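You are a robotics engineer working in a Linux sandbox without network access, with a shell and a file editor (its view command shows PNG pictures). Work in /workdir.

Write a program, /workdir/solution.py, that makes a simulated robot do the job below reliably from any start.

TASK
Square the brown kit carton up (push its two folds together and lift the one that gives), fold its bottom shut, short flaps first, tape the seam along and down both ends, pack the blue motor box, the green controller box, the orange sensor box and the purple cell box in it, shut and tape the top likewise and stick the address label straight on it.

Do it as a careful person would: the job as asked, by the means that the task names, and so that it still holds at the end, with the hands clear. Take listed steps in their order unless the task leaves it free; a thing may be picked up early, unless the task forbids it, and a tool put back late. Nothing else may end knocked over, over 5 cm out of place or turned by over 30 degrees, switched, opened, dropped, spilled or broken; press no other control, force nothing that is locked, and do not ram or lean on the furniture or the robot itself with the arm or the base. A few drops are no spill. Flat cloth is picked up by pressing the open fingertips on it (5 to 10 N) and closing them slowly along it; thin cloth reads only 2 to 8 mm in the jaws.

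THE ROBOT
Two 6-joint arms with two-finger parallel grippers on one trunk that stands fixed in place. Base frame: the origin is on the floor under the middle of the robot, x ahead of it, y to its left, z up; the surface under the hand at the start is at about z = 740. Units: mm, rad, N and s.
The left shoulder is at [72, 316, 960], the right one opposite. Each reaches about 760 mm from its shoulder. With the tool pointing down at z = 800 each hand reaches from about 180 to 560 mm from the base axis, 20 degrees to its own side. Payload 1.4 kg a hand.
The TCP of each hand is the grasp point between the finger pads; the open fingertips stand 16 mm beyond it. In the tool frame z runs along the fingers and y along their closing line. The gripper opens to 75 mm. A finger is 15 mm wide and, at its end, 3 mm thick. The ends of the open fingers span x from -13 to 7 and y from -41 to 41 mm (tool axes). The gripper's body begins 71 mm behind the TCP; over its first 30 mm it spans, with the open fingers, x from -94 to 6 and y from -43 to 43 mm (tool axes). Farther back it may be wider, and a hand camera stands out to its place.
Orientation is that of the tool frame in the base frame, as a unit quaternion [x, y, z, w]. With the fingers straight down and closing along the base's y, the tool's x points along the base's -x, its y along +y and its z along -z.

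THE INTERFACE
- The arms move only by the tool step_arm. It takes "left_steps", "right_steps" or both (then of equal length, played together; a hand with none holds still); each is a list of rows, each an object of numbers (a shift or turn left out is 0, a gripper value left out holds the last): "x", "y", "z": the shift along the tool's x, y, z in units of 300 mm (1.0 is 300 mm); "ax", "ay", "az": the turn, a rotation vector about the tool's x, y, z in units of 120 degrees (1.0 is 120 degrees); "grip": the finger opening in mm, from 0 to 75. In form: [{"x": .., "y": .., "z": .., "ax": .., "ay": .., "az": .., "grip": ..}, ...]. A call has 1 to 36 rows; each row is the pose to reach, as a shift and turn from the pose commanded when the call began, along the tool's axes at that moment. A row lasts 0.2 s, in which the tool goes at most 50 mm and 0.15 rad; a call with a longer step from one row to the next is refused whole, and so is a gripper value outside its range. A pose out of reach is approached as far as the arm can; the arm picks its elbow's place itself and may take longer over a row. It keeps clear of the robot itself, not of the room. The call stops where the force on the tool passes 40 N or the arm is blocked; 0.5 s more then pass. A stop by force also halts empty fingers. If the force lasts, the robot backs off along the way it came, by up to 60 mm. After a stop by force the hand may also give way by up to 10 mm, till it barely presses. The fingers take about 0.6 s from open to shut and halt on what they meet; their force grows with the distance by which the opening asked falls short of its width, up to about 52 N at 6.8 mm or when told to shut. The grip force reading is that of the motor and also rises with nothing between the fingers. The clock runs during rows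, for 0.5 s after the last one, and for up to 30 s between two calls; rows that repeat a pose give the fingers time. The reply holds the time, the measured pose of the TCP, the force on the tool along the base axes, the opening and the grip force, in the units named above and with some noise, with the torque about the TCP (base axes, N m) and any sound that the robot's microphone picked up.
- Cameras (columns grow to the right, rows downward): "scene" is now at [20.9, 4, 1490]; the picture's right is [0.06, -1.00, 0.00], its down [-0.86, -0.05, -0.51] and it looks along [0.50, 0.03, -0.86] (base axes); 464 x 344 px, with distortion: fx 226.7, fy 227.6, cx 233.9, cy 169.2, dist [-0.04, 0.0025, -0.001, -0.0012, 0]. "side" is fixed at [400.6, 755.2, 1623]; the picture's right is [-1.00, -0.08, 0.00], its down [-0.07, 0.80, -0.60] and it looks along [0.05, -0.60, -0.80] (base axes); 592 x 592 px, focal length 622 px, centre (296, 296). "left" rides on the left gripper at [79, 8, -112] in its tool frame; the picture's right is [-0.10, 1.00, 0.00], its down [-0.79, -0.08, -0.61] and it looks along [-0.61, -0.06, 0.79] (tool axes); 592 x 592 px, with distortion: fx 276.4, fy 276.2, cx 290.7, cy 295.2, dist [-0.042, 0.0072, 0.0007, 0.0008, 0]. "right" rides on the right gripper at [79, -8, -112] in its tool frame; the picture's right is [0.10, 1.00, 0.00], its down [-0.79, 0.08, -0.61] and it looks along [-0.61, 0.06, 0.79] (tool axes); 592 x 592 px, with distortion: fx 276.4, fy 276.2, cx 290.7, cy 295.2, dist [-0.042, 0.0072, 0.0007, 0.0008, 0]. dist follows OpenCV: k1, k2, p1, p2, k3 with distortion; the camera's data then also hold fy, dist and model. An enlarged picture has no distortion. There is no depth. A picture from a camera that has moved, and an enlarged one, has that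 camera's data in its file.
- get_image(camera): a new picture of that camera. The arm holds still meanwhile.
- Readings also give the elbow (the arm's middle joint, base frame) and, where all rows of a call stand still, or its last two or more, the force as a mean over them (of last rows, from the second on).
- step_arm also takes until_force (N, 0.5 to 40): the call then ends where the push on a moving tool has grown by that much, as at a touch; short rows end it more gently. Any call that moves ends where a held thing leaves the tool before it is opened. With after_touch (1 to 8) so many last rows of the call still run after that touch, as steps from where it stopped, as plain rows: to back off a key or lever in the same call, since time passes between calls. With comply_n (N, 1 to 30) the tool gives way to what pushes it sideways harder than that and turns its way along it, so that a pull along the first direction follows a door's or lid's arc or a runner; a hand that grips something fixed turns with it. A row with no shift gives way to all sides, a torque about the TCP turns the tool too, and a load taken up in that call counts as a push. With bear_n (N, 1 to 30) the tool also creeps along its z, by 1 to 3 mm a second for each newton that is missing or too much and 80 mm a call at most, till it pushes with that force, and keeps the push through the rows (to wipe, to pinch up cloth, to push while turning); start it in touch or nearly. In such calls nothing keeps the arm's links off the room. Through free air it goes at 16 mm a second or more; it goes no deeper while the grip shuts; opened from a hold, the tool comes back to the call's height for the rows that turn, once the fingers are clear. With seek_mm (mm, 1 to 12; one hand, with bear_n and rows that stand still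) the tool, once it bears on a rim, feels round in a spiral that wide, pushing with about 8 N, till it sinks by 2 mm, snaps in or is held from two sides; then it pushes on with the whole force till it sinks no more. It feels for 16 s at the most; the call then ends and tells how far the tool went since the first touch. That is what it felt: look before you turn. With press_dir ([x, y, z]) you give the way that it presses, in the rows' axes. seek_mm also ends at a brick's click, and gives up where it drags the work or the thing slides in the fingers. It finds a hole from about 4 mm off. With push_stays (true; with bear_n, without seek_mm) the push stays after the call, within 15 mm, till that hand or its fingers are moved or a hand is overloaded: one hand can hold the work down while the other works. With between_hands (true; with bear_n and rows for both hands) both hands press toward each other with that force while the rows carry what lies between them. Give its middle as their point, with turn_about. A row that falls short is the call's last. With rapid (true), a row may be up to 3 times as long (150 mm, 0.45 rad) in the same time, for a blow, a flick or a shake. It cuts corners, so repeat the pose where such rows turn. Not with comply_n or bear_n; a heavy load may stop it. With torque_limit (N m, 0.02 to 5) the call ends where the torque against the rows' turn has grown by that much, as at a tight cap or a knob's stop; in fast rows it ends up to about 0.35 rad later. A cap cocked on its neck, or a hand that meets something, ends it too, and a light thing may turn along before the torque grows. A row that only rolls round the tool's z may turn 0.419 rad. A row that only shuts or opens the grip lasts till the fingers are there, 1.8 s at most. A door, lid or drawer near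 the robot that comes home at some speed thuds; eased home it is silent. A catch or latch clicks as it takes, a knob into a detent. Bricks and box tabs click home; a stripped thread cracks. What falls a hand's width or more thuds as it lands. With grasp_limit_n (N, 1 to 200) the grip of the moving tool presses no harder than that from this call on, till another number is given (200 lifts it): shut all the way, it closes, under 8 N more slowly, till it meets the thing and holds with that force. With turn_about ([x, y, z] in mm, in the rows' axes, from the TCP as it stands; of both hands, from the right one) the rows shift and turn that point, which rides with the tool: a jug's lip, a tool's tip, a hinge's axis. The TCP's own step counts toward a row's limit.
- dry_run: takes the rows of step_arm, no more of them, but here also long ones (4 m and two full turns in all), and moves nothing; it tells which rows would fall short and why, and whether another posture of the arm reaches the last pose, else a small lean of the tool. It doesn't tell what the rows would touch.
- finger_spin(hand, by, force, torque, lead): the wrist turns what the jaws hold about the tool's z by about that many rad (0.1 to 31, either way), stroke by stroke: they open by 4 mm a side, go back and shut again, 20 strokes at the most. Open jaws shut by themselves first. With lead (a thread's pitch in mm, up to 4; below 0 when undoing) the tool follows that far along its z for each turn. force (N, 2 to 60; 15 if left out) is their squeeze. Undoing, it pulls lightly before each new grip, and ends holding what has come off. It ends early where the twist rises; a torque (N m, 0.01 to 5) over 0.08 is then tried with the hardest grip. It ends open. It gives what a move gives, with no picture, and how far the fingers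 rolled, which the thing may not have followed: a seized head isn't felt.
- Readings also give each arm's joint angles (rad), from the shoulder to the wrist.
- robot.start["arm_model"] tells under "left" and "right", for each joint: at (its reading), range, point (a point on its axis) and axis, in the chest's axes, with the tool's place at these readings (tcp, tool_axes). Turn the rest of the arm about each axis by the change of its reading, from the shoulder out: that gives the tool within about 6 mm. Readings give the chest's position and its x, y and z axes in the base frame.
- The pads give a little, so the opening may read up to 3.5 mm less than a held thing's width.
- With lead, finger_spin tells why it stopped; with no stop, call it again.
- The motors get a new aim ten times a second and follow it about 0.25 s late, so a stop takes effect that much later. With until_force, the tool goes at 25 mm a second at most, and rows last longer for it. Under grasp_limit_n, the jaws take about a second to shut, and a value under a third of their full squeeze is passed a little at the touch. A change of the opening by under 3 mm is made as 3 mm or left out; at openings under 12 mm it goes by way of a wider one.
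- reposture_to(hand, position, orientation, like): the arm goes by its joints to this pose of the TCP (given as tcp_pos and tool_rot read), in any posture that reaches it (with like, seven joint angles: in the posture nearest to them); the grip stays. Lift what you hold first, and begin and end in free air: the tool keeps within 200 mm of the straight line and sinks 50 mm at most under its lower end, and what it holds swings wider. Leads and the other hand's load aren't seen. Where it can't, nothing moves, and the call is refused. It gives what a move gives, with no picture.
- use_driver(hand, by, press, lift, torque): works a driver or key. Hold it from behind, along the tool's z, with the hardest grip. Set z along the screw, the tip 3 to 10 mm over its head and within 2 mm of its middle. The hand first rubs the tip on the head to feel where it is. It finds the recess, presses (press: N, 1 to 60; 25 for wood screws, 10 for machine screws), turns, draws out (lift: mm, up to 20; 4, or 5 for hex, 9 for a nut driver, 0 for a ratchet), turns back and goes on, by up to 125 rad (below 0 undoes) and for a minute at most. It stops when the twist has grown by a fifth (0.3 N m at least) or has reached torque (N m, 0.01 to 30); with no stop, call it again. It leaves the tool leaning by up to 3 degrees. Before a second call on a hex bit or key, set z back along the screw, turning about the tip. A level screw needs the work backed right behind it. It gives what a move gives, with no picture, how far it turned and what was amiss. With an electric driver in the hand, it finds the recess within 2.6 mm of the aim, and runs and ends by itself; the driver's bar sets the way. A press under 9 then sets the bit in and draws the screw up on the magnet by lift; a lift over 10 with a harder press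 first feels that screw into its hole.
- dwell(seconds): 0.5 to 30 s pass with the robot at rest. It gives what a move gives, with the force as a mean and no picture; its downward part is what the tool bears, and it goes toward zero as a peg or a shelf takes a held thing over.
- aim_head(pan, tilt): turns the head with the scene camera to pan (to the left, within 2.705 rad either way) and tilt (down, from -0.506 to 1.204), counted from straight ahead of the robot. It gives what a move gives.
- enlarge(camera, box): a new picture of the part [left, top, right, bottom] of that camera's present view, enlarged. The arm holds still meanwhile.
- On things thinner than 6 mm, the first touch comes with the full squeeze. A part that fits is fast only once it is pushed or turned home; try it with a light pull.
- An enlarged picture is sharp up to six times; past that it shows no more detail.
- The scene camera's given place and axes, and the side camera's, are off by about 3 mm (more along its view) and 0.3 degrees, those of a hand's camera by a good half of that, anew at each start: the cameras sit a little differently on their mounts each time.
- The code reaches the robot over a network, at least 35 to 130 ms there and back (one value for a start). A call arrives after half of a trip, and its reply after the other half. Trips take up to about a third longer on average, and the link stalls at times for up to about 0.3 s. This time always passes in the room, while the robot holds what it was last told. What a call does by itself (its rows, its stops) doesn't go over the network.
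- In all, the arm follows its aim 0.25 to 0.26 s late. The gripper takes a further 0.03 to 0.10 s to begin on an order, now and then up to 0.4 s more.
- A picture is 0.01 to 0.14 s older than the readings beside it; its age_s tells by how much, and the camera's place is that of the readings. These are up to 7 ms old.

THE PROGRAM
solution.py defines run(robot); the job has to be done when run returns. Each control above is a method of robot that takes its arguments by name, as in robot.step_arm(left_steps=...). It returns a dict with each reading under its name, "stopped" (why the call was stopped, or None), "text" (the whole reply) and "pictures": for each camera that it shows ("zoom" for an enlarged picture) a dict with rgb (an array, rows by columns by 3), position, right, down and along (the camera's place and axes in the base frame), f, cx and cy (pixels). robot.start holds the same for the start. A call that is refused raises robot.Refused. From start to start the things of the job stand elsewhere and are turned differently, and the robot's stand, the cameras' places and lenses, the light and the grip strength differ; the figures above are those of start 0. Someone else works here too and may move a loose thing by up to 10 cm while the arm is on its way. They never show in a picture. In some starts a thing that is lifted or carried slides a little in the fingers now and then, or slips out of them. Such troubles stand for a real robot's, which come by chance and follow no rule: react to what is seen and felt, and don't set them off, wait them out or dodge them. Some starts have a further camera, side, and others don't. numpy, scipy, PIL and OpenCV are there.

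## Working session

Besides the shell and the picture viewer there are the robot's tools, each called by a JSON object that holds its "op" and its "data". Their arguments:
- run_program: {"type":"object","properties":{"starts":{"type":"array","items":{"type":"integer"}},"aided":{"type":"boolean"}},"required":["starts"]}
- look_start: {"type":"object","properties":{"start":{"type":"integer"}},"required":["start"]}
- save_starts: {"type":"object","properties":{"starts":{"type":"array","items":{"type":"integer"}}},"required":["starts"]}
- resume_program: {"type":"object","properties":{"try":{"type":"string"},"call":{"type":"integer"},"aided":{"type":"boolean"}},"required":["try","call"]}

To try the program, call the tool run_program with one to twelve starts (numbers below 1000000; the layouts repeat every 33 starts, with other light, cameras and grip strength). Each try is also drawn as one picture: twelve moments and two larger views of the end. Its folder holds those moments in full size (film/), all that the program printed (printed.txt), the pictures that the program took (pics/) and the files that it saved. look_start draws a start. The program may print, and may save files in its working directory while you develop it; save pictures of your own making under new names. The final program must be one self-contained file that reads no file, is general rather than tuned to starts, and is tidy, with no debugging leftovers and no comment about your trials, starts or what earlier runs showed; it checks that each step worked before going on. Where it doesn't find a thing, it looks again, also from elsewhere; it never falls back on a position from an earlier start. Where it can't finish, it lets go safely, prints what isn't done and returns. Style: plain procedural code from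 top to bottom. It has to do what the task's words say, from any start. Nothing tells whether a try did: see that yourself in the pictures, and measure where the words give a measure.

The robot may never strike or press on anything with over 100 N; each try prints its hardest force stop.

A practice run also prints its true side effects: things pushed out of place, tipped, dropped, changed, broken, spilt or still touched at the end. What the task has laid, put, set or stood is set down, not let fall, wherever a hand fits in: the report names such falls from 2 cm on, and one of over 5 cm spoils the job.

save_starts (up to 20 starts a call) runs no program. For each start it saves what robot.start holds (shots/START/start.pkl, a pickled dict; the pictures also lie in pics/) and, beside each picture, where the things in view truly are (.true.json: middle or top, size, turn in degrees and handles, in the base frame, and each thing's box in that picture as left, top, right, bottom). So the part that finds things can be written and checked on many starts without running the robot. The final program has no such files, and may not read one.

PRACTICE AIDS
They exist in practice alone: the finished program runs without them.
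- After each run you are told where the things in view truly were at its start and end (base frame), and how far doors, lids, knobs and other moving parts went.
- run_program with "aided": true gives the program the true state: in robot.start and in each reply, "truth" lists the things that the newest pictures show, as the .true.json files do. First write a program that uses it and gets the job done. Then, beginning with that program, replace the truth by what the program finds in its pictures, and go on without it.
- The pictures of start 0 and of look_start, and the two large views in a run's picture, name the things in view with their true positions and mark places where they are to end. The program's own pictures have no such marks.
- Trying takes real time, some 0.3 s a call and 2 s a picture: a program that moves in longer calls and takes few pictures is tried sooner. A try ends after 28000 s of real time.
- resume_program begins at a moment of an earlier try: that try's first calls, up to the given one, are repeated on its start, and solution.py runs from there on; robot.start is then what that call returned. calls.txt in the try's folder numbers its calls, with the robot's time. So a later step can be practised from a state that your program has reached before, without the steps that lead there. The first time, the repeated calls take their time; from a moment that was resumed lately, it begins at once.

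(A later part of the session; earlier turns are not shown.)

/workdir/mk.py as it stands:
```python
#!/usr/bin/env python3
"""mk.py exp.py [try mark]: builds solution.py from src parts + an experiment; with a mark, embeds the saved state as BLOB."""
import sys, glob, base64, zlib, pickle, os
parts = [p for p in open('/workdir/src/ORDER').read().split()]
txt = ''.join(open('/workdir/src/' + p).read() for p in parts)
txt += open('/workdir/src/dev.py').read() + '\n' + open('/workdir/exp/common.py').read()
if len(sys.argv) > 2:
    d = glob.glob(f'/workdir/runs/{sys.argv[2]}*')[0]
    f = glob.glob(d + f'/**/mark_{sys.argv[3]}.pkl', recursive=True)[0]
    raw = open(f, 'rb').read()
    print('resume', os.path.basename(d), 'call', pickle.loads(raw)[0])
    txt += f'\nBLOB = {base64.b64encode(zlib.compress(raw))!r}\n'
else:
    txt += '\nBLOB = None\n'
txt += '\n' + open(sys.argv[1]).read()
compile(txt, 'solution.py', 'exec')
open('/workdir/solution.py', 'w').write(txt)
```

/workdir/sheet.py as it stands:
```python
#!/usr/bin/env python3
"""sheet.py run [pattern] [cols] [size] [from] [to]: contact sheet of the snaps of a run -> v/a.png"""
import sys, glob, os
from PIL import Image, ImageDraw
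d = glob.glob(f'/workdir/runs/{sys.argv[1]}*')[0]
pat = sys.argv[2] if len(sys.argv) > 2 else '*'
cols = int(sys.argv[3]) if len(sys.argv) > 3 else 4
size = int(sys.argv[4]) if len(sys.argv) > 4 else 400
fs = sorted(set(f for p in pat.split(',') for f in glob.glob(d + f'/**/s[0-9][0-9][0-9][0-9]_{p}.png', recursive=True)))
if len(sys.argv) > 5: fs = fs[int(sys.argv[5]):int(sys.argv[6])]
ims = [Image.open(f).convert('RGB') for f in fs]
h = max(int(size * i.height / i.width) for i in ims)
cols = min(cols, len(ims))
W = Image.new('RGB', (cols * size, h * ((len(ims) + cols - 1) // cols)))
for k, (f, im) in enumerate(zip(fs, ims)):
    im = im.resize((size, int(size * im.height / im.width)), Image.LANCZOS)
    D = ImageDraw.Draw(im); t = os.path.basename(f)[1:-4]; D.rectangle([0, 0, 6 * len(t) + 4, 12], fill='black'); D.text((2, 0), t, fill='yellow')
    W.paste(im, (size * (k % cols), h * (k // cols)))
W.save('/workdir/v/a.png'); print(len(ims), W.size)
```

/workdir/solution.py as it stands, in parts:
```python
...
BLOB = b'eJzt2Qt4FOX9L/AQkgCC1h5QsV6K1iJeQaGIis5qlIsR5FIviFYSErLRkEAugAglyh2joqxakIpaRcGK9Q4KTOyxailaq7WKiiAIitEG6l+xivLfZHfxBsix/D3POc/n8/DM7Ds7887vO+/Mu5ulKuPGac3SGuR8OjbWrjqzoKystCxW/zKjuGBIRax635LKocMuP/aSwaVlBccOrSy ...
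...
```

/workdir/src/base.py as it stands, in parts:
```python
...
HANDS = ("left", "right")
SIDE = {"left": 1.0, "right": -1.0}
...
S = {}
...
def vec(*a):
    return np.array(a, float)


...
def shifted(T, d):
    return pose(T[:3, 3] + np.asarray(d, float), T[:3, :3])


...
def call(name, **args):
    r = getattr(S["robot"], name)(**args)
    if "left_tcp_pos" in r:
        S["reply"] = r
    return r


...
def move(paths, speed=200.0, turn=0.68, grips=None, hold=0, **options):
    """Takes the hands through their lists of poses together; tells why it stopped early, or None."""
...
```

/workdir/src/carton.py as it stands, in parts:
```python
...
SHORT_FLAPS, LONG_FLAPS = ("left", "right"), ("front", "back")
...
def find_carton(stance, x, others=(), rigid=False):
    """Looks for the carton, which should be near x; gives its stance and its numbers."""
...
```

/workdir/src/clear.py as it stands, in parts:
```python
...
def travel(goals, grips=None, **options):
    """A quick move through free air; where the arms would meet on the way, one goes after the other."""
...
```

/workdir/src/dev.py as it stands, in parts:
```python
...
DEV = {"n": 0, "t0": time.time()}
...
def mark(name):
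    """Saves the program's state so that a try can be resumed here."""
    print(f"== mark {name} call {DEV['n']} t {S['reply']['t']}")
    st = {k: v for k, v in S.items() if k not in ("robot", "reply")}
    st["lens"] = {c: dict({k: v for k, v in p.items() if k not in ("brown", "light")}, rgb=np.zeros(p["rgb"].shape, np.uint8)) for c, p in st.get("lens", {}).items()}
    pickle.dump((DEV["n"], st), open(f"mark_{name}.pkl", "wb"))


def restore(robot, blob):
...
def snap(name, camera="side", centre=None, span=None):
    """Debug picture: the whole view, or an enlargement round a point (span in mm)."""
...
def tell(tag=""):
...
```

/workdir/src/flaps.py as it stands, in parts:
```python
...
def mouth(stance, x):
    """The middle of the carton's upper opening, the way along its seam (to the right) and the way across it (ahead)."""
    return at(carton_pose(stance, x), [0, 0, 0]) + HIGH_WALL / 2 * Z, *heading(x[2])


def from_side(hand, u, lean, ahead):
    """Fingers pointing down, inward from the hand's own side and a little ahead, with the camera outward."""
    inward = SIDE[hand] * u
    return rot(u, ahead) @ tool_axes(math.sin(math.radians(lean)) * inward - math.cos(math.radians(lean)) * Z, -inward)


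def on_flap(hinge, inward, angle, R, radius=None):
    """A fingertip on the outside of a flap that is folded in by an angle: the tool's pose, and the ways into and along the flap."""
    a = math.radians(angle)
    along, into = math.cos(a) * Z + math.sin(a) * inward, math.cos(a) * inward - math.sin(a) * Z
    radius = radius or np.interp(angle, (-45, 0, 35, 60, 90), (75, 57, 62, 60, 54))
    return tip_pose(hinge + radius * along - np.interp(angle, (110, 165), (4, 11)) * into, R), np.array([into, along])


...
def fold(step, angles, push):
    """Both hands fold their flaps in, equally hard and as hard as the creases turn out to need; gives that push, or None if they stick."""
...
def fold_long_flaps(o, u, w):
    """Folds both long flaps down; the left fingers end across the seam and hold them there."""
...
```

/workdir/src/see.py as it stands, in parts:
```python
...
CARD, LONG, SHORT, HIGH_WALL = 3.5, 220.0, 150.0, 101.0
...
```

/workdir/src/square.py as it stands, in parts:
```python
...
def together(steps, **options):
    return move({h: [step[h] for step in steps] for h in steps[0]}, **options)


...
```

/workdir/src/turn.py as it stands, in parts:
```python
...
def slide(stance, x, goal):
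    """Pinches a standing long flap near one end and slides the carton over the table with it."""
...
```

View /workdir/v/a.png

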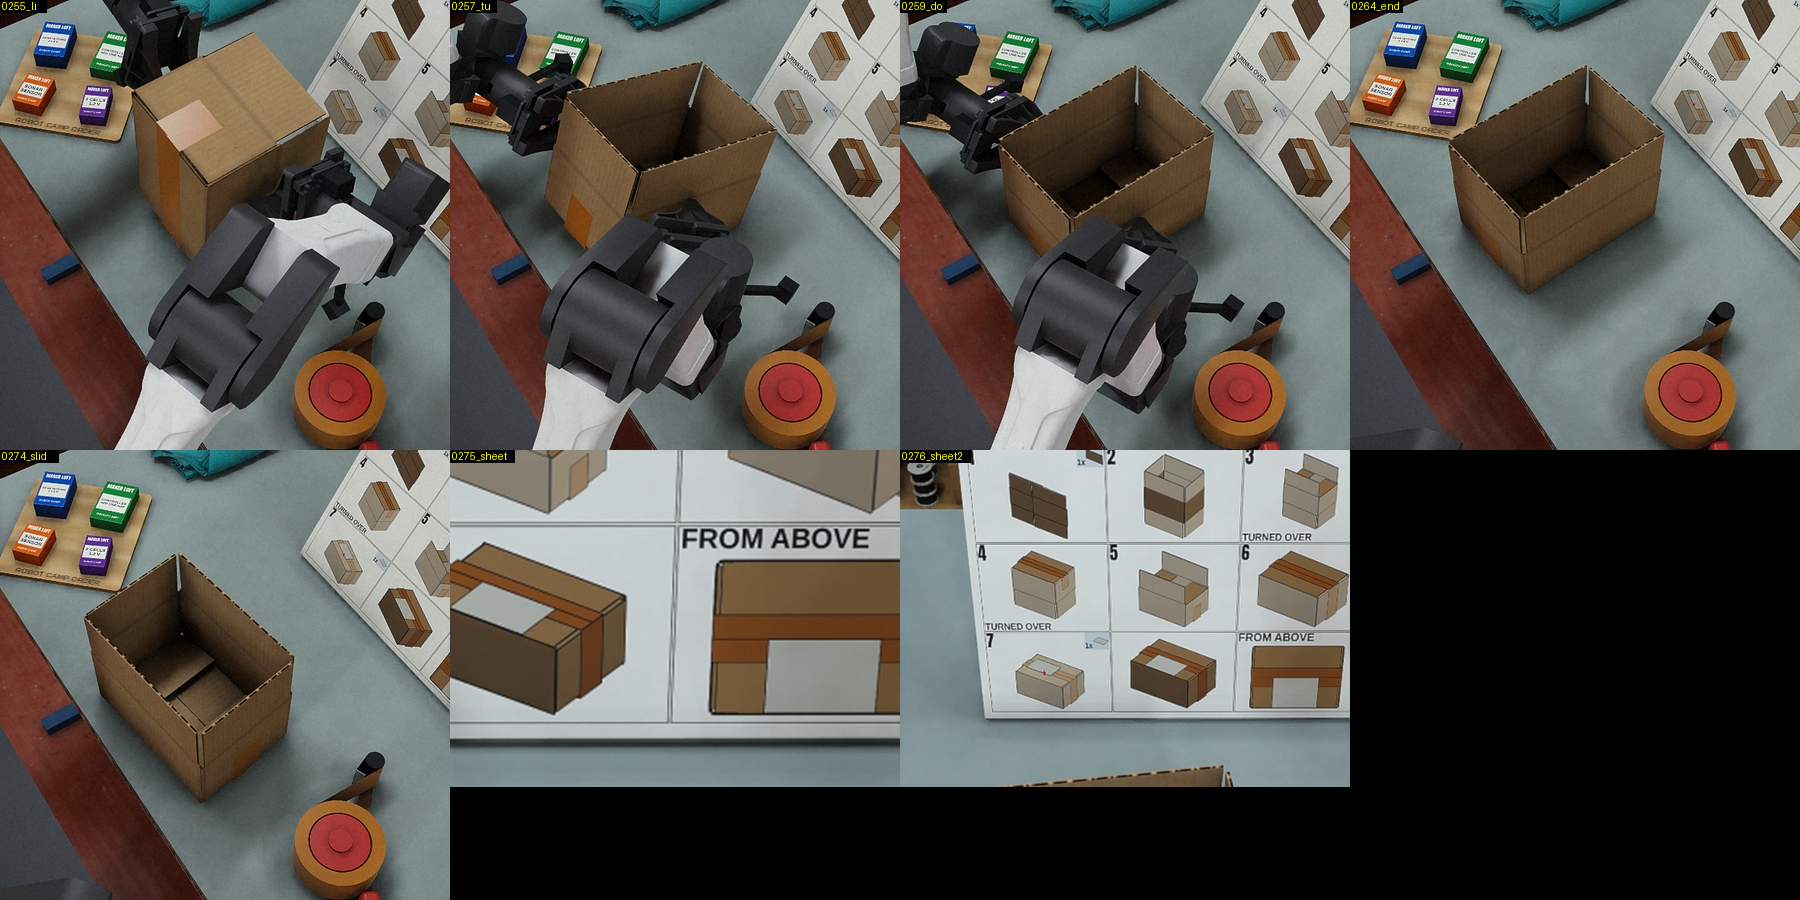

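```bash
cd /workdir && cat > exp/w3.py <<'E'
def run(robot):
    restore(robot,BLOB); st,x='upright',S['x']; o,u,w=mouth(st,x)
    def step(angle):
        return {h: on_flap(o - SIDE[h] * (LONG + CARD) / 2 * u - CARD * Z + 12 * w, SIDE[h] * u, angle,
                           from_side(h, u, np.interp(angle, (110, 165), (30, 11)), 12)) for h in HANDS}
    def free(angle, up=0):
        return {h: shifted(s[0], up * Z) for h, s in step(angle).items()}
    def see(tag):
        if S['reply']['text']: snap(tag,'side',o,330); tell(tag+' t=%.1f'%S['reply']['t'])
    travel(free(-35, 50), grips={h: 40 for h in HANDS})
    together([free(-35), free(-12)], speed=100)
    push = fold(step, (6, 20, 35, 50), 5.5)
    move({}, grips={h: 0 for h in HANDS})
    push = fold(step, (68, 86, 105, 125), push); see('at125')
    together([free(100), free(70), free(40, 10)], speed=120); see('off'); call('dwell',seconds=5); see('off5')
    mark('once')
    push = fold(step, (68, 95, 125), push); see('at125'); call('dwell',seconds=20)
    together([free(100), free(70), free(40, 10)], speed=120); see('off'); call('dwell',seconds=5); see('off5')
    mark('twice')
    push = fold(step, (80, 105, 125, 140), push); see('at140'); call('dwell',seconds=20)
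    together([free(120),free(100), free(70), free(40, 10)], speed=120); see('off'); call('dwell',seconds=20); see('off20')
E
./mk.py exp/w3.py 075 slid && ./dry.py
```

```text
resume 075_start45 call 273
dry ok, t 23
```

{"op": "resume_program", "data": {"try": "075_start45", "call": 273, "aided": true}}

```text
start 45: the program ran to its end; ended at 477 s after 35 calls; force stops 0; side effects: none; picture: runs/076_start45/film.png
truly, at the start (base frame, mm): brown kit carton middle [479.0, 34.0, 742.0], turned -90.0 degrees; blue motor box middle [431.0, 501.0, 762.0], turned -42.0 degrees; brown kit carton inside top [435.0, 34.0, 818.0], turned -90.0 degrees; green controller box middle [499.0, 429.0, 759.0], turned -49.0 degrees; orange sensor box middle [354.0, 425.0, 760.0], turned -51.0 degrees; purple cell box middle [424.0, 353.0, 759.0], turned -40.0 degrees; address label middle [529.0, -450.0, 815.0], turned -90.0 degrees; red tape gun middle [476.0, -295.0, 769.0], turned 0.0 degrees; label feeder middle [555.0, -450.0, 777.0], turned -90.0 degrees; brown kit carton right bottom flap middle [394.0, -151.0, 744.0], turned to -0.0 degrees (shut 90.0, open 0.0); order board middle [425.0, 425.0, 744.0], turned -45.0 degrees; brown kit carton back bottom flap middle [390.0, -116.0, 751.0], turned to 0.0 degrees (shut 90.0, open 0.0); brown kit carton right wall middle [479.0, -151.0, 744.0], turned to 2.0 degrees (shut 90.0, open 0.0); brown kit carton back wall middle [479.0, -116.0, 751.0], turned to 178.0 degrees (shut 90.0, open 0.0); brown kit carton back top flap middle [568.0, -116.0, 751.0], turned to 0.0 degrees (shut 90.0, open 0.0)
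truly, at the end (base frame, mm): brown kit carton middle [339.0, 29.0, 792.0], turned 97.0 degrees; blue motor box middle [431.0, 501.0, 762.0], turned -42.0 degrees; green controller box middle [499.0, 429.0, 759.0], turned -49.0 degrees; orange sensor box middle [354.0, 425.0, 760.0], turned -51.0 degrees; purple cell box middle [424.0, 353.0, 759.0], turned -40.0 degrees; address label middle [529.0, -450.0, 815.0], turned -90.0 degrees; brown kit carton left top flap middle [422.0, -33.0, 840.0], turned to 88.6 degrees (shut 90.0, open 0.0); brown kit carton right top flap middle [408.0, 114.0, 840.0], turned to 88.6 degrees (shut 90.0, open 0.0); brown kit carton front top flap middle [339.0, 29.0, 881.0], turned to -0.5 degrees (shut 90.0, open 0.0); brown kit carton left wall middle [428.0, -70.0, 792.0], turned to 87.5 degrees (shut 90.0, open 0.0); brown kit carton right wall middle [402.0, 152.0, 792.0], turned to 87.5 degrees (shut 90.0, open 0.0); brown kit carton back top flap middle [491.0, 53.0, 881.0], turned to 0.7 degrees (shut 90.0, open 0.0); brown kit carton left bottom flap middle [422.0, -33.0, 750.0], turned to 96.3 degrees (shut 90.0, open 0.0); brown kit carton right bottom flap middle [408.0, 114.0, 750.0], turned to 96.0 degrees (shut 90.0, open 0.0); brown kit carton back wall middle [491.0, 53.0, 792.0], turned to 92.5 degrees (shut 90.0, open 0.0); brown kit carton front bottom flap middle [377.0, 33.0, 742.0], turned to 90.4 degrees (shut 90.0, open 0.0)
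truly, parts that move: brown kit carton right bottom flap turns from 90 (shut) to 0 (open) degrees: -0 at the start, -0 to 98.8 on the way, 96 at the end; brown kit carton back bottom flap turns from 90 (shut) to 0 (open) degrees: 0 at the start, 0 to 90.5 on the way, 90.4 at the end; brown kit carton right wall turns from 90 (shut) to 0 (open) degrees: 2 at the start, 2 to 87.5 on the way, 87.5 at the end; brown kit carton back wall turns from 90 (shut) to 0 (open) degrees: 178 at the start, 92.5 to 178 on the way, 92.5 at the end; brown kit carton back top flap turns from 90 (shut) to 0 (open) degrees: 0 at the start, 0 to 1 on the way, 0.7 at the end; brown kit carton front top flap turns from 90 (shut) to 0 (open) degrees: 0.8 at the start, -0.6 to 0.8 on the way, -0.5 at the end; brown kit carton front bottom flap turns from 90 (shut) to 0 (open) degrees: 90.6 at the start, 90.4 to 90.6 on the way, 90.4 at the end; brown kit carton right top flap turns from 90 (shut) to 0 (open) degrees: 0.9 at the start, 0.9 to 145.9 on the way, 88.6 at the end
```

```bash
cd /workdir && cut -c1-200 runs/076*/out.txt; ./sheet.py 076 '*' 5 360
```

```text
[276] 6 5.5 {'l': ([-2.0, -2.0], 0.5, [-0.0, 1.0, 0.0]), 'r': ([-2.0, -3.0], 0.5, [0.0, -2.0, 2.0])} carton ([326.0, 27.0, 792.0], 96.0, 90) btf=1.0 bw=92.5 lbf=100.3 ltf=7.9 lw=87.5 rbf=97.0 rtf=7.3 
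[277] 20 5.5 {'l': ([-5.0, -3.0], 0.5, [-2.0, 5.0, 0.0]), 'r': ([-5.0, -5.0], 0.5, [0.0, -5.0, 2.0])} carton ([326.0, 27.0, 792.0], 96.0, 90) btf=1.0 bw=92.5 lbf=100.2 ltf=24.9 lw=87.5 rbf=97.0 rtf=23
[278] 35 4.7 {'l': ([-0.0, -1.0], 0.5, [2.0, 4.0, 4.0]), 'r': ([-1.0, -3.0], 0.1, [2.0, -3.0, 2.0])} carton ([326.0, 27.0, 792.0], 96.0, 90) btf=1.0 bw=92.5 lbf=100.1 ltf=37.2 lw=87.5 rbf=96.9 rtf=35.
[279] 50 4.7 {'l': ([-0.0, -2.0], 0.4, [-1.0, 3.0, 2.0]), 'r': ([-1.0, -3.0], -0.1, [5.0, 0.0, 4.0])} carton ([326.0, 27.0, 792.0], 96.0, 90) btf=1.0 bw=92.5 lbf=99.9 ltf=53.2 lw=87.5 rbf=96.9 rtf=50.
[281] 68 4.6 {'l': ([1.0, -2.0], 0.5, [-1.0, 2.0, 5.0]), 'r': ([2.0, -3.0], 0.5, [-1.0, -2.0, 5.0])} carton ([340.0, 29.0, 792.0], 97.0, 90) bw=92.5 fbf=90.6 lbf=99.5 ltf=67.1 lw=87.5 rbf=96.6 rtf=65.
[282] 86 4.9 {'l': ([-0.0, -4.0], 0.4, [1.0, -1.0, 5.0]), 'r': ([-1.0, -4.0], 0.3, [-0.0, -0.0, 4.0])} carton ([340.0, 29.0, 792.0], 97.0, 90) bw=92.5 fbf=90.5 lbf=99.3 ltf=93.2 lw=87.5 rbf=96.5 rtf=9
[283] 105 4.4 {'l': ([-2.0, 1.0], -0.2, [-0.0, -1.0, 4.0]), 'r': ([1.0, -1.0], -0.2, [-1.0, 2.0, 5.0])} carton ([340.0, 29.0, 792.0], 97.0, 90) bw=92.5 fbf=90.5 lbf=99.2 ltf=114.2 lw=87.5 rbf=96.4 rtf
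[284] 125 4.3 {'l': ([-7.0, 1.0], -0.1, [-2.0, 1.0, 2.0]), 'r': ([-5.0, 1.0], -0.4, [-3.0, 1.0, 2.0])} carton ([340.0, 29.0, 792.0], 97.0, 90) bbf=90.5 bw=92.5 fbf=90.5 lbf=99.1 ltf=139.2 lw=87.5 rbf=
[285] at125 t=387.4 carton ([340.0, 29.0, 792.0], 97.0, 90) bbf=90.5 bw=92.5 fbf=90.5 lbf=99.1 ltf=139.3 lw=87.5 rbf=96.4 rtf=141.4 rw=87.5
[287] off t=389.9 carton ([340.0, 29.0, 792.0], 97.0, 90) bw=92.5 fbf=90.5 lbf=98.8 ltf=73.6 lw=87.5 rbf=96.2 rtf=74.4 rw=87.5
[289] off5 t=395.9 carton ([340.0, 29.0, 792.0], 97.0, 90) bw=92.5 fbf=90.5 lbf=98.8 ltf=73.6 lw=87.5 rbf=96.2 rtf=74.4 rw=87.5
== mark once call 289 t 395.9
[290] 68 3.6 {'l': ([-5.0, 2.0], 0.5, [-1.0, 1.0, 2.0]), 'r': ([-7.0, 1.0], 0.5, [2.0, -0.0, 1.0])} carton ([340.0, 29.0, 792.0], 97.0, 90) bw=92.5 fbf=90.5 lbf=98.8 ltf=77.1 lw=87.5 rbf=96.2 rtf=74.4
[291] 95 3.0 {'l': ([-2.0, 2.0], 0.4, [-4.0, 1.0, 2.0]), 'r': ([-2.0, -1.0], 0.4, [-3.0, -1.0, 2.0])} carton ([340.0, 29.0, 792.0], 97.0, 90) bw=92.5 fbf=90.5 lbf=98.7 ltf=105.6 lw=87.5 rbf=96.1 rtf=1
[292] 125 3.0 {'l': ([-0.0, 1.0], 0.5, [-0.0, -2.0, 2.0]), 'r': ([0.0, 2.0], 0.1, [-3.0, -1.0, 3.0])} carton ([340.0, 29.0, 792.0], 97.0, 90) bbf=90.4 bw=92.5 fbf=90.5 lbf=98.6 ltf=133.3 lw=87.5 rbf=9
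[293] at125 t=399.9 carton ([340.0, 29.0, 792.0], 97.0, 90) bbf=90.4 bw=92.5 fbf=90.5 lbf=98.5 ltf=133.9 lw=87.5 rbf=96.1 rtf=132.2 rw=87.5
[296] off t=423.0 carton ([339.0, 29.0, 792.0], 97.0, 90) bw=92.5 fbf=90.5 lbf=96.5 ltf=79.0 lw=87.5 rbf=96.1 rtf=76.8 rw=87.5
[298] off5 t=428.9 carton ([339.0, 29.0, 792.0], 97.0, 90) bw=92.5 fbf=90.5 lbf=96.5 ltf=79.0 lw=87.5 rbf=96.1 rtf=76.8 rw=87.5
== mark twice call 298 t 428.9
[299] 80 3.1 {'l': ([-5.0, 6.0], 0.5, [0.0, 1.0, 2.0]), 'r': ([-4.0, 3.0], 0.5, [-0.0, -1.0, 2.0])} carton ([339.0, 29.0, 792.0], 97.0, 90) bw=92.5 fbf=90.5 lbf=96.5 ltf=90.5 lw=87.5 rbf=96.1 rtf=89.2
[300] 105 3.0 {'l': ([-0.0, 2.0], 0.7, [1.0, -0.0, 3.0]), 'r': ([-1.0, 1.0], 0.6, [1.0, 2.0, 3.0])} carton ([340.0, 29.0, 792.0], 97.0, 90) bw=92.5 fbf=90.5 lbf=96.4 ltf=116.1 lw=87.5 rbf=96.1 rtf=113
[301] 125 3.0 {'l': ([-0.0, -0.0], 1.0, [1.0, -2.0, 3.0]), 'r': ([-2.0, -2.0], 0.6, [-2.0, -0.0, 1.0])} carton ([340.0, 29.0, 792.0], 97.0, 90) bbf=90.4 bw=92.5 fbf=90.5 lbf=96.3 ltf=134.9 lw=87.5 rbf
[302] 140 3.0 {'l': ([-0.0, -1.0], 1.0, [-1.0, -0.0, 2.0]), 'r': ([1.0, -1.0], 0.2, [-3.0, -0.0, 1.0])} carton ([340.0, 29.0, 792.0], 97.0, 90) bbf=90.4 bw=92.5 fbf=90.5 lbf=96.3 ltf=145.9 lw=87.5 rbf
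[303] at140 t=433.3 carton ([340.0, 29.0, 792.0], 97.0, 90) bbf=90.4 bw=92.5 fbf=90.5 lbf=96.3 ltf=145.9 lw=87.5 rbf=96.1 rtf=145.3 rw=87.5
[306] off t=456.3 carton ([339.0, 29.0, 792.0], 97.0, 90) bw=92.5 fbf=90.4 lbf=96.3 ltf=88.6 lw=87.5 rbf=96.0 rtf=88.6 rw=87.5
[308] off20 t=477.3 carton ([339.0, 29.0, 792.0], 97.0, 90) bw=92.5 fbf=90.4 lbf=96.3 ltf=88.6 lw=87.5 rbf=96.0 rtf=88.6 rw=87.5
9 (1800, 720)
```

View /workdir/v/a.png

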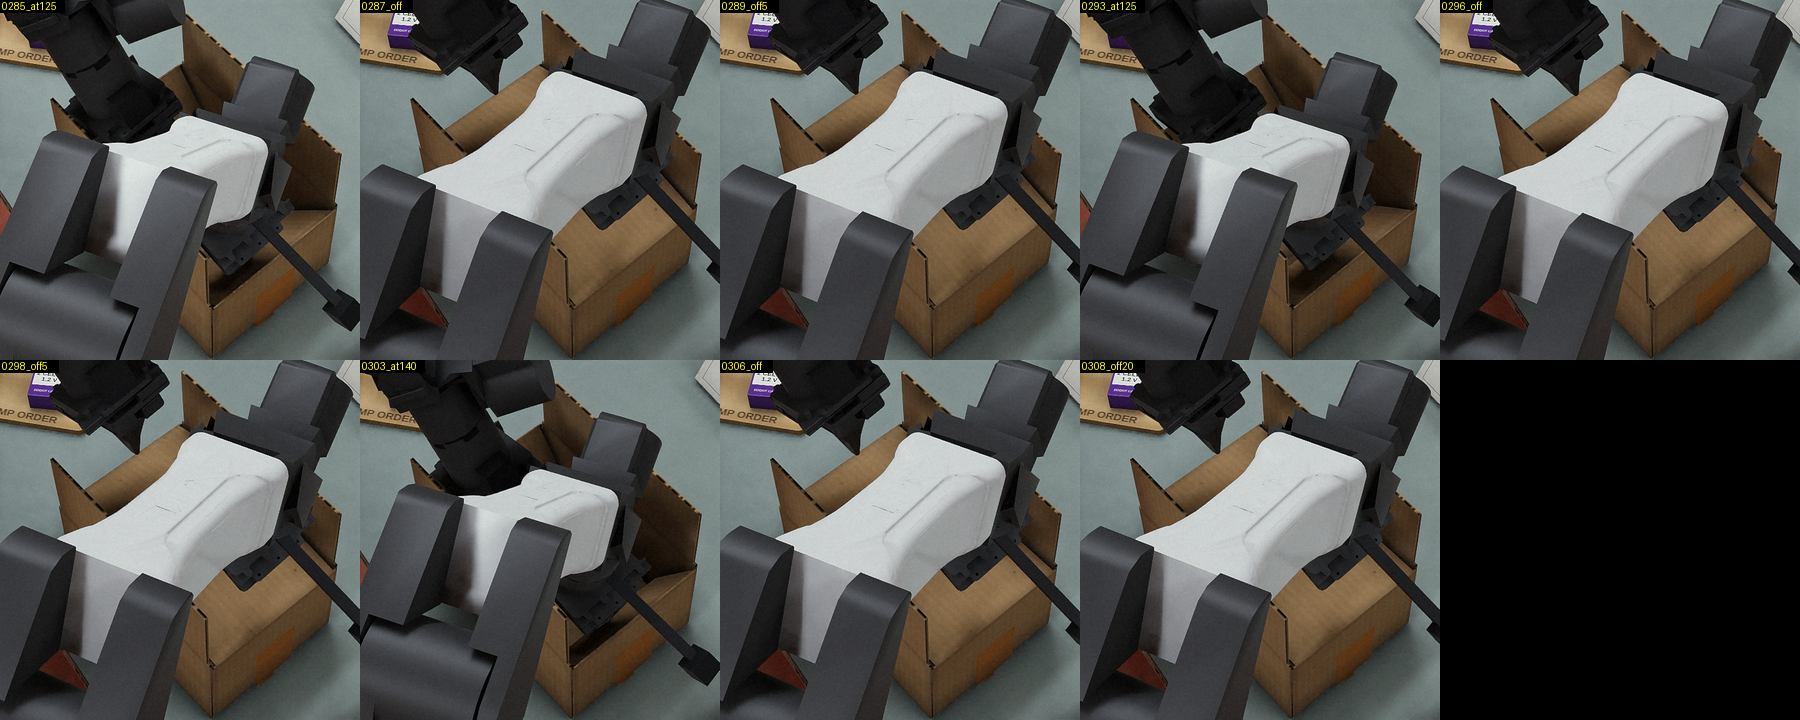

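```bash
cd /workdir && cat > exp/w4.py <<'E'
def run(robot):
    restore(robot,BLOB); st,x='upright',S['x']; o,u,w=mouth(st,x)
    def step(angle):
        return {h: on_flap(o - SIDE[h] * (LONG + CARD) / 2 * u - CARD * Z + 12 * w, SIDE[h] * u, angle,
                           from_side(h, u, np.interp(angle, (110, 165), (30, 11)), 12)) for h in HANDS}
    def free(angle, up=0):
        return {h: shifted(s[0], up * Z) for h, s in step(angle).items()}
    def see(tag):
        if S['reply']['text']: snap(tag,'side',o,330); tell(tag+' t=%.1f'%S['reply']['t'])
    travel(free(-35, 50), grips={h: 40 for h in HANDS})
    together([free(-35), free(-12)], speed=100)
    push = fold(step, (6, 20, 35, 50), 5.5)
    move({}, grips={h: 0 for h in HANDS})
    push = fold(step, (68, 86, 105), push); see('at105')
    together([free(100), free(70), free(40, 10),free(40,80)], speed=120); see('off')
    S['flaps'].update({(k,1):58 for k in SHORT_FLAPS})
    st,x=find_carton(st,x,rigid=True)
    slide(st,x,vec(420,30,-24,90)); st,x=find_carton(st,vec(420,30,-24,90),rigid=True); S['x']=x; mark('yawed')
    DEV['film']=True
    fold_long_flaps(*mouth(st,x)); see('end')
E
./mk.py exp/w4.py 075 slid && ./dry.py
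```

```text
resume 075_start45 call 273
slide left [-1, -1, 40] 0.41000000000000003
dry ok, t 37
```

{"op": "resume_program", "data": {"try": "075_start45", "call": 273, "aided": true}}

```text
start 45: the program ran to its end; ended at 438 s after 48 calls; force stops 2, the hardest at 44 N; side effects: kit carton back top is still touched; picture: runs/077_start45/film.png
truly, at the start (base frame, mm): brown kit carton middle [479.0, 34.0, 742.0], turned -90.0 degrees; blue motor box middle [431.0, 501.0, 762.0], turned -42.0 degrees; brown kit carton inside top [435.0, 34.0, 818.0], turned -90.0 degrees; green controller box middle [499.0, 429.0, 759.0], turned -49.0 degrees; orange sensor box middle [354.0, 425.0, 760.0], turned -51.0 degrees; purple cell box middle [424.0, 353.0, 759.0], turned -40.0 degrees; address label middle [529.0, -450.0, 815.0], turned -90.0 degrees; red tape gun middle [476.0, -295.0, 769.0], turned 0.0 degrees; label feeder middle [555.0, -450.0, 777.0], turned -90.0 degrees; brown kit carton right bottom flap middle [394.0, -151.0, 744.0], turned to -0.0 degrees (shut 90.0, open 0.0); order board middle [425.0, 425.0, 744.0], turned -45.0 degrees; brown kit carton back bottom flap middle [390.0, -116.0, 751.0], turned to 0.0 degrees (shut 90.0, open 0.0); brown kit carton right wall middle [479.0, -151.0, 744.0], turned to 2.0 degrees (shut 90.0, open 0.0); brown kit carton back wall middle [479.0, -116.0, 751.0], turned to 178.0 degrees (shut 90.0, open 0.0); brown kit carton back top flap middle [568.0, -116.0, 751.0], turned to 0.0 degrees (shut 90.0, open 0.0)
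truly, at the end (base frame, mm): brown kit carton middle [417.0, -52.0, 792.0], turned 165.0 degrees; blue motor box middle [431.0, 501.0, 762.0], turned -42.0 degrees; brown kit carton inside top [437.0, 22.0, 748.0], turned 165.0 degrees; green controller box middle [499.0, 429.0, 759.0], turned -49.0 degrees; orange sensor box middle [354.0, 425.0, 760.0], turned -51.0 degrees; purple cell box middle [424.0, 353.0, 759.0], turned -40.0 degrees; address label middle [529.0, -450.0, 815.0], turned -90.0 degrees; brown kit carton back top flap middle [457.0, 96.0, 881.0], turned to 1.6 degrees (shut 90.0, open 0.0); brown kit carton back wall middle [457.0, 97.0, 792.0], turned to 90.1 degrees (shut 90.0, open 0.0); brown kit carton right top flap middle [361.0, 43.0, 858.0], turned to 60.9 degrees (shut 90.0, open 0.0); brown kit carton back bottom flap middle [447.0, 60.0, 742.0], turned to 90.4 degrees (shut 90.0, open 0.0); brown kit carton front top flap middle [417.0, -51.0, 881.0], turned to 1.4 degrees (shut 90.0, open 0.0); brown kit carton left top flap middle [513.0, 2.0, 858.0], turned to 59.5 degrees (shut 90.0, open 0.0); brown kit carton right wall middle [329.0, 51.0, 792.0], turned to 89.9 degrees (shut 90.0, open 0.0); brown kit carton right bottom flap middle [366.0, 41.0, 749.0], turned to 95.8 degrees (shut 90.0, open 0.0); brown kit carton left bottom flap middle [508.0, 3.0, 750.0], turned to 96.1 degrees (shut 90.0, open 0.0)
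truly, parts that move: brown kit carton right bottom flap turns from 90 (shut) to 0 (open) degrees: -0 at the start, -0 to 97 on the way, 95.8 at the end; brown kit carton back bottom flap turns from 90 (shut) to 0 (open) degrees: 0 at the start, 0 to 90.5 on the way, 90.4 at the end; brown kit carton right wall turns from 90 (shut) to 0 (open) degrees: 2 at the start, 2 to 89.9 on the way, 89.9 at the end; brown kit carton back wall turns from 90 (shut) to 0 (open) degrees: 178 at the start, 90.1 to 178 on the way, 90.1 at the end; brown kit carton back top flap turns from 90 (shut) to 0 (open) degrees: 0 at the start, 0 to 5.4 on the way, 1.6 at the end; brown kit carton right top flap turns from 90 (shut) to 0 (open) degrees: 0.9 at the start, 0.9 to 117.5 on the way, 60.9 at the end; brown kit carton left top flap turns from 90 (shut) to 0 (open) degrees: 1.2 at the start, 1.2 to 115.2 on the way, 59.5 at the end; brown kit carton left wall turns from 90 (shut) to 0 (open) degrees: 87.5 at the start, 87.5 to 87.5 on the way, 87.5 at the end
```

```bash
cd /workdir && sed 's/bw=92.5//; s/[lr]w=87.5//g; s/[lrfb]bf=[0-9.]* //g' runs/077*/out.txt | cut -c1-220 | tail -32; ./sheet.py 077 '*' 5 360
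```

```text
[276] 6 5.5 {'l': ([-2.0, -2.0], 0.5, [-3.0, 3.0, -2.0]), 'r': ([-2.0, -3.0], 0.5, [-2.0, -2.0, 2.0])} carton ([326.0, 28.0, 792.0], 96.0, 90) btf=1.0  ltf=7.6  rtf=7.3 
[277] 20 5.5 {'l': ([-4.0, -3.0], 0.5, [-3.0, 5.0, -2.0]), 'r': ([-5.0, -7.0], 0.5, [-1.0, -6.0, 2.0])} carton ([326.0, 28.0, 792.0], 96.0, 90) btf=1.0  ltf=24.6  rtf=24.4 
[278] 35 4.7 {'l': ([1.0, -1.0], 0.4, [1.0, 4.0, 3.0]), 'r': ([-0.0, -5.0], 0.0, [1.0, -3.0, 2.0])} carton ([326.0, 28.0, 792.0], 96.0, 90) btf=1.0  ltf=36.1  rtf=35.0 
[279] 50 5.0 {'l': ([0.0, -2.0], 0.3, [-2.0, 4.0, 3.0]), 'r': ([1.0, -5.0], -0.4, [3.0, 0.0, 5.0])} carton ([326.0, 28.0, 792.0], 96.0, 90) btf=1.0  ltf=51.4  rtf=50.6 
[281] 68 5.2 {'l': ([1.0, -5.0], 0.5, [-1.0, 2.0, 5.0]), 'r': ([-1.0, -2.0], 0.5, [-2.0, -4.0, 5.0])} carton ([339.0, 26.0, 792.0], 97.0, 90)  ltf=70.6  rtf=66.0 
[282] 86 5.0 {'l': ([1.0, -5.0], 0.1, [1.0, -0.0, 5.0]), 'r': ([-2.0, -4.0], 0.3, [-4.0, -2.0, 4.0])} carton ([339.0, 26.0, 792.0], 97.0, 90)  ltf=94.6  rtf=88.5 
[283] 105 4.5 {'l': ([-2.0, 2.0], -0.5, [1.0, -1.0, 5.0]), 'r': ([-0.0, 0.0], -0.2, [-4.0, 1.0, 5.0])} carton ([339.0, 26.0, 792.0], 97.0, 90) ltf=114.3  rtf=117.0 
[284] at105 t=385.8 carton ([339.0, 26.0, 792.0], 97.0, 90) ltf=115.2  rtf=117.5 
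[286] off t=388.6 carton ([338.0, 26.0, 792.0], 97.0, 90)  ltf=59.7  rtf=61.0 
[288] SEEN upright [414.4  39.8 -80.9  89.8] share 0.65 
slide left [-1, -1, 40] 0.41000000000000003
[292] pinched l tip [330.8  75.  883.6] off [ 1.4  0.  -0. ] roff [-0.  -0.2  0.1] F [0.2 0.  0. ] w 3.0 m 0.79 
[294] slid l tip [345.  -21.  885.4] off [-2.8  1.  -2.7] roff [ 0.2  0.5 -0.2] F [-0.7  3.1 -1.1] w 3.0 m 1.04 
[298] SEEN upright [414.2  29.1 -24.   90. ] share 0.81 
== mark yawed call 298 t 413.0
[302] 6 7.8 {'l': ([5.0, 0.0], 0.5, [-1.0, 4.0, -0.0]), 'r': ([2.0, 3.0], 0.5, [-4.0, -6.0, -2.0])} carton ([386.0, -44.0, 792.0], 155.0, 90)  ftf=1.0 ltf=59.5  rtf=60.9 
[304] 18 7.8 {'l': ([13.0, 6.0], 0.5, [7.0, 10.0, 3.0]), 'r': ([11.0, 25.0], 0.5, [-7.0, -11.0, -1.0])} carton ([386.0, -46.0, 792.0], 155.0, 90) btf=1.0  ftf=1.1 ltf=59.5 rtf=60.9 
[306] 18 9.9 {'l': ([13.0, 6.0], 0.8, [1.0, 9.0, 1.0]), 'r': ([12.0, 26.0], 1.7, [-6.0, -12.0, 0.0])} carton ([386.0, -46.0, 792.0], 155.0, 90) btf=1.1 bw=92.4 ftf=1.2 ltf=59.5 rtf=60.9 rw=87.6
[308] 18 12.0 {'l': ([13.0, 6.0], 1.3, [3.0, 13.0, 2.0]), 'r': ([9.0, 22.0], 2.9, [-10.0, -16.0, -0.0])} carton ([385.0, -43.0, 792.0], 155.0, 90) btf=3.5 bw=91.2 ftf=3.4 ltf=59.6 rtf=61.0 rw=88.8
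[310] 30 13.0 {'l': ([20.0, 16.0], 1.6, [7.0, 15.0, 4.0]), 'r': ([9.0, 42.0], 3.0, [-11.0, -16.0, -1.0])} carton ([384.0, -43.0, 792.0], 155.0, 90) btf=5.3 bw=90.2 ftf=5.1 ltf=59.7 rtf=61.1 rw=89.8
[312] 43 13.0 {'l': ([21.0, 27.0], 3.0, [10.0, 14.0, 6.0]), 'r': ([2.0, 65.0], 3.0, [-11.0, -16.0, 2.0])} carton ([381.0, -47.0, 792.0], 153.0, 90) btf=5.3 bw=90.2 ftf=5.2 ltf=59.8 rtf=61.2 rw=89.8
[314] 58 13.0 {'l': ([4.0, 54.0], 3.0, [8.0, 17.0, 6.0]), 'r': ([1.0, 64.0], 3.0, [-18.0, -25.0, 14.0])} carton ([383.0, -46.0, 792.0], 153.0, 90) btf=5.3 bw=90.1 ftf=5.3 ltf=59.8 rtf=61.2 rw=89.8
[316] 74 13.0 {'l': ([3.0, 55.0], 3.0, [7.0, 17.0, 12.0]), 'r': ([-5.0, 63.0], 3.0, [-17.0, -24.0, 24.0])} carton ([384.0, -46.0, 792.0], 154.0, 90) btf=5.4 bw=90.1 ftf=5.5 ltf=59.9 rtf=61.1 rw=89.9
[318] aside l tip [447.4 109.4 844.4] off [93.9 15.3 44.6] roff [  1.1 -21.2   5.7] F [ 8.6 10.6  9.6] w 0.0 m 0.52 
[318] aside r tip [399.  -37.4 825.1] off [18.7 25.4 56.5] roff [ 9.1 -6.2  5.2] F [-14.3 -14.3  22.6] w 69.9 m 1.01 
[319] both l tip [448.4 109.8 842.3] off [0. 0. 0.] roff [0. 0. 0.] F [-1.7  4.9  5.2] w 0.0 m 0.63 stopped in row 12 (left hand): the force on the tool passed its limit 
[319] both r tip [401.9 -40.  826.1] off [21.6 22.8 57.5] roff [10.  -6.4  5.5] F [-0.4 -2.4  1.7] w 70.4 m 1.01 stopped in row 12 (left hand): the force on the tool passed its limit 
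[321] end t=438.2 carton ([417.0, -52.0, 792.0], 165.0, 90) btf=1.6 bw=90.1 ftf=1.4 ltf=59.5 rtf=60.9 rw=89.9
11 (1800, 1080)
```

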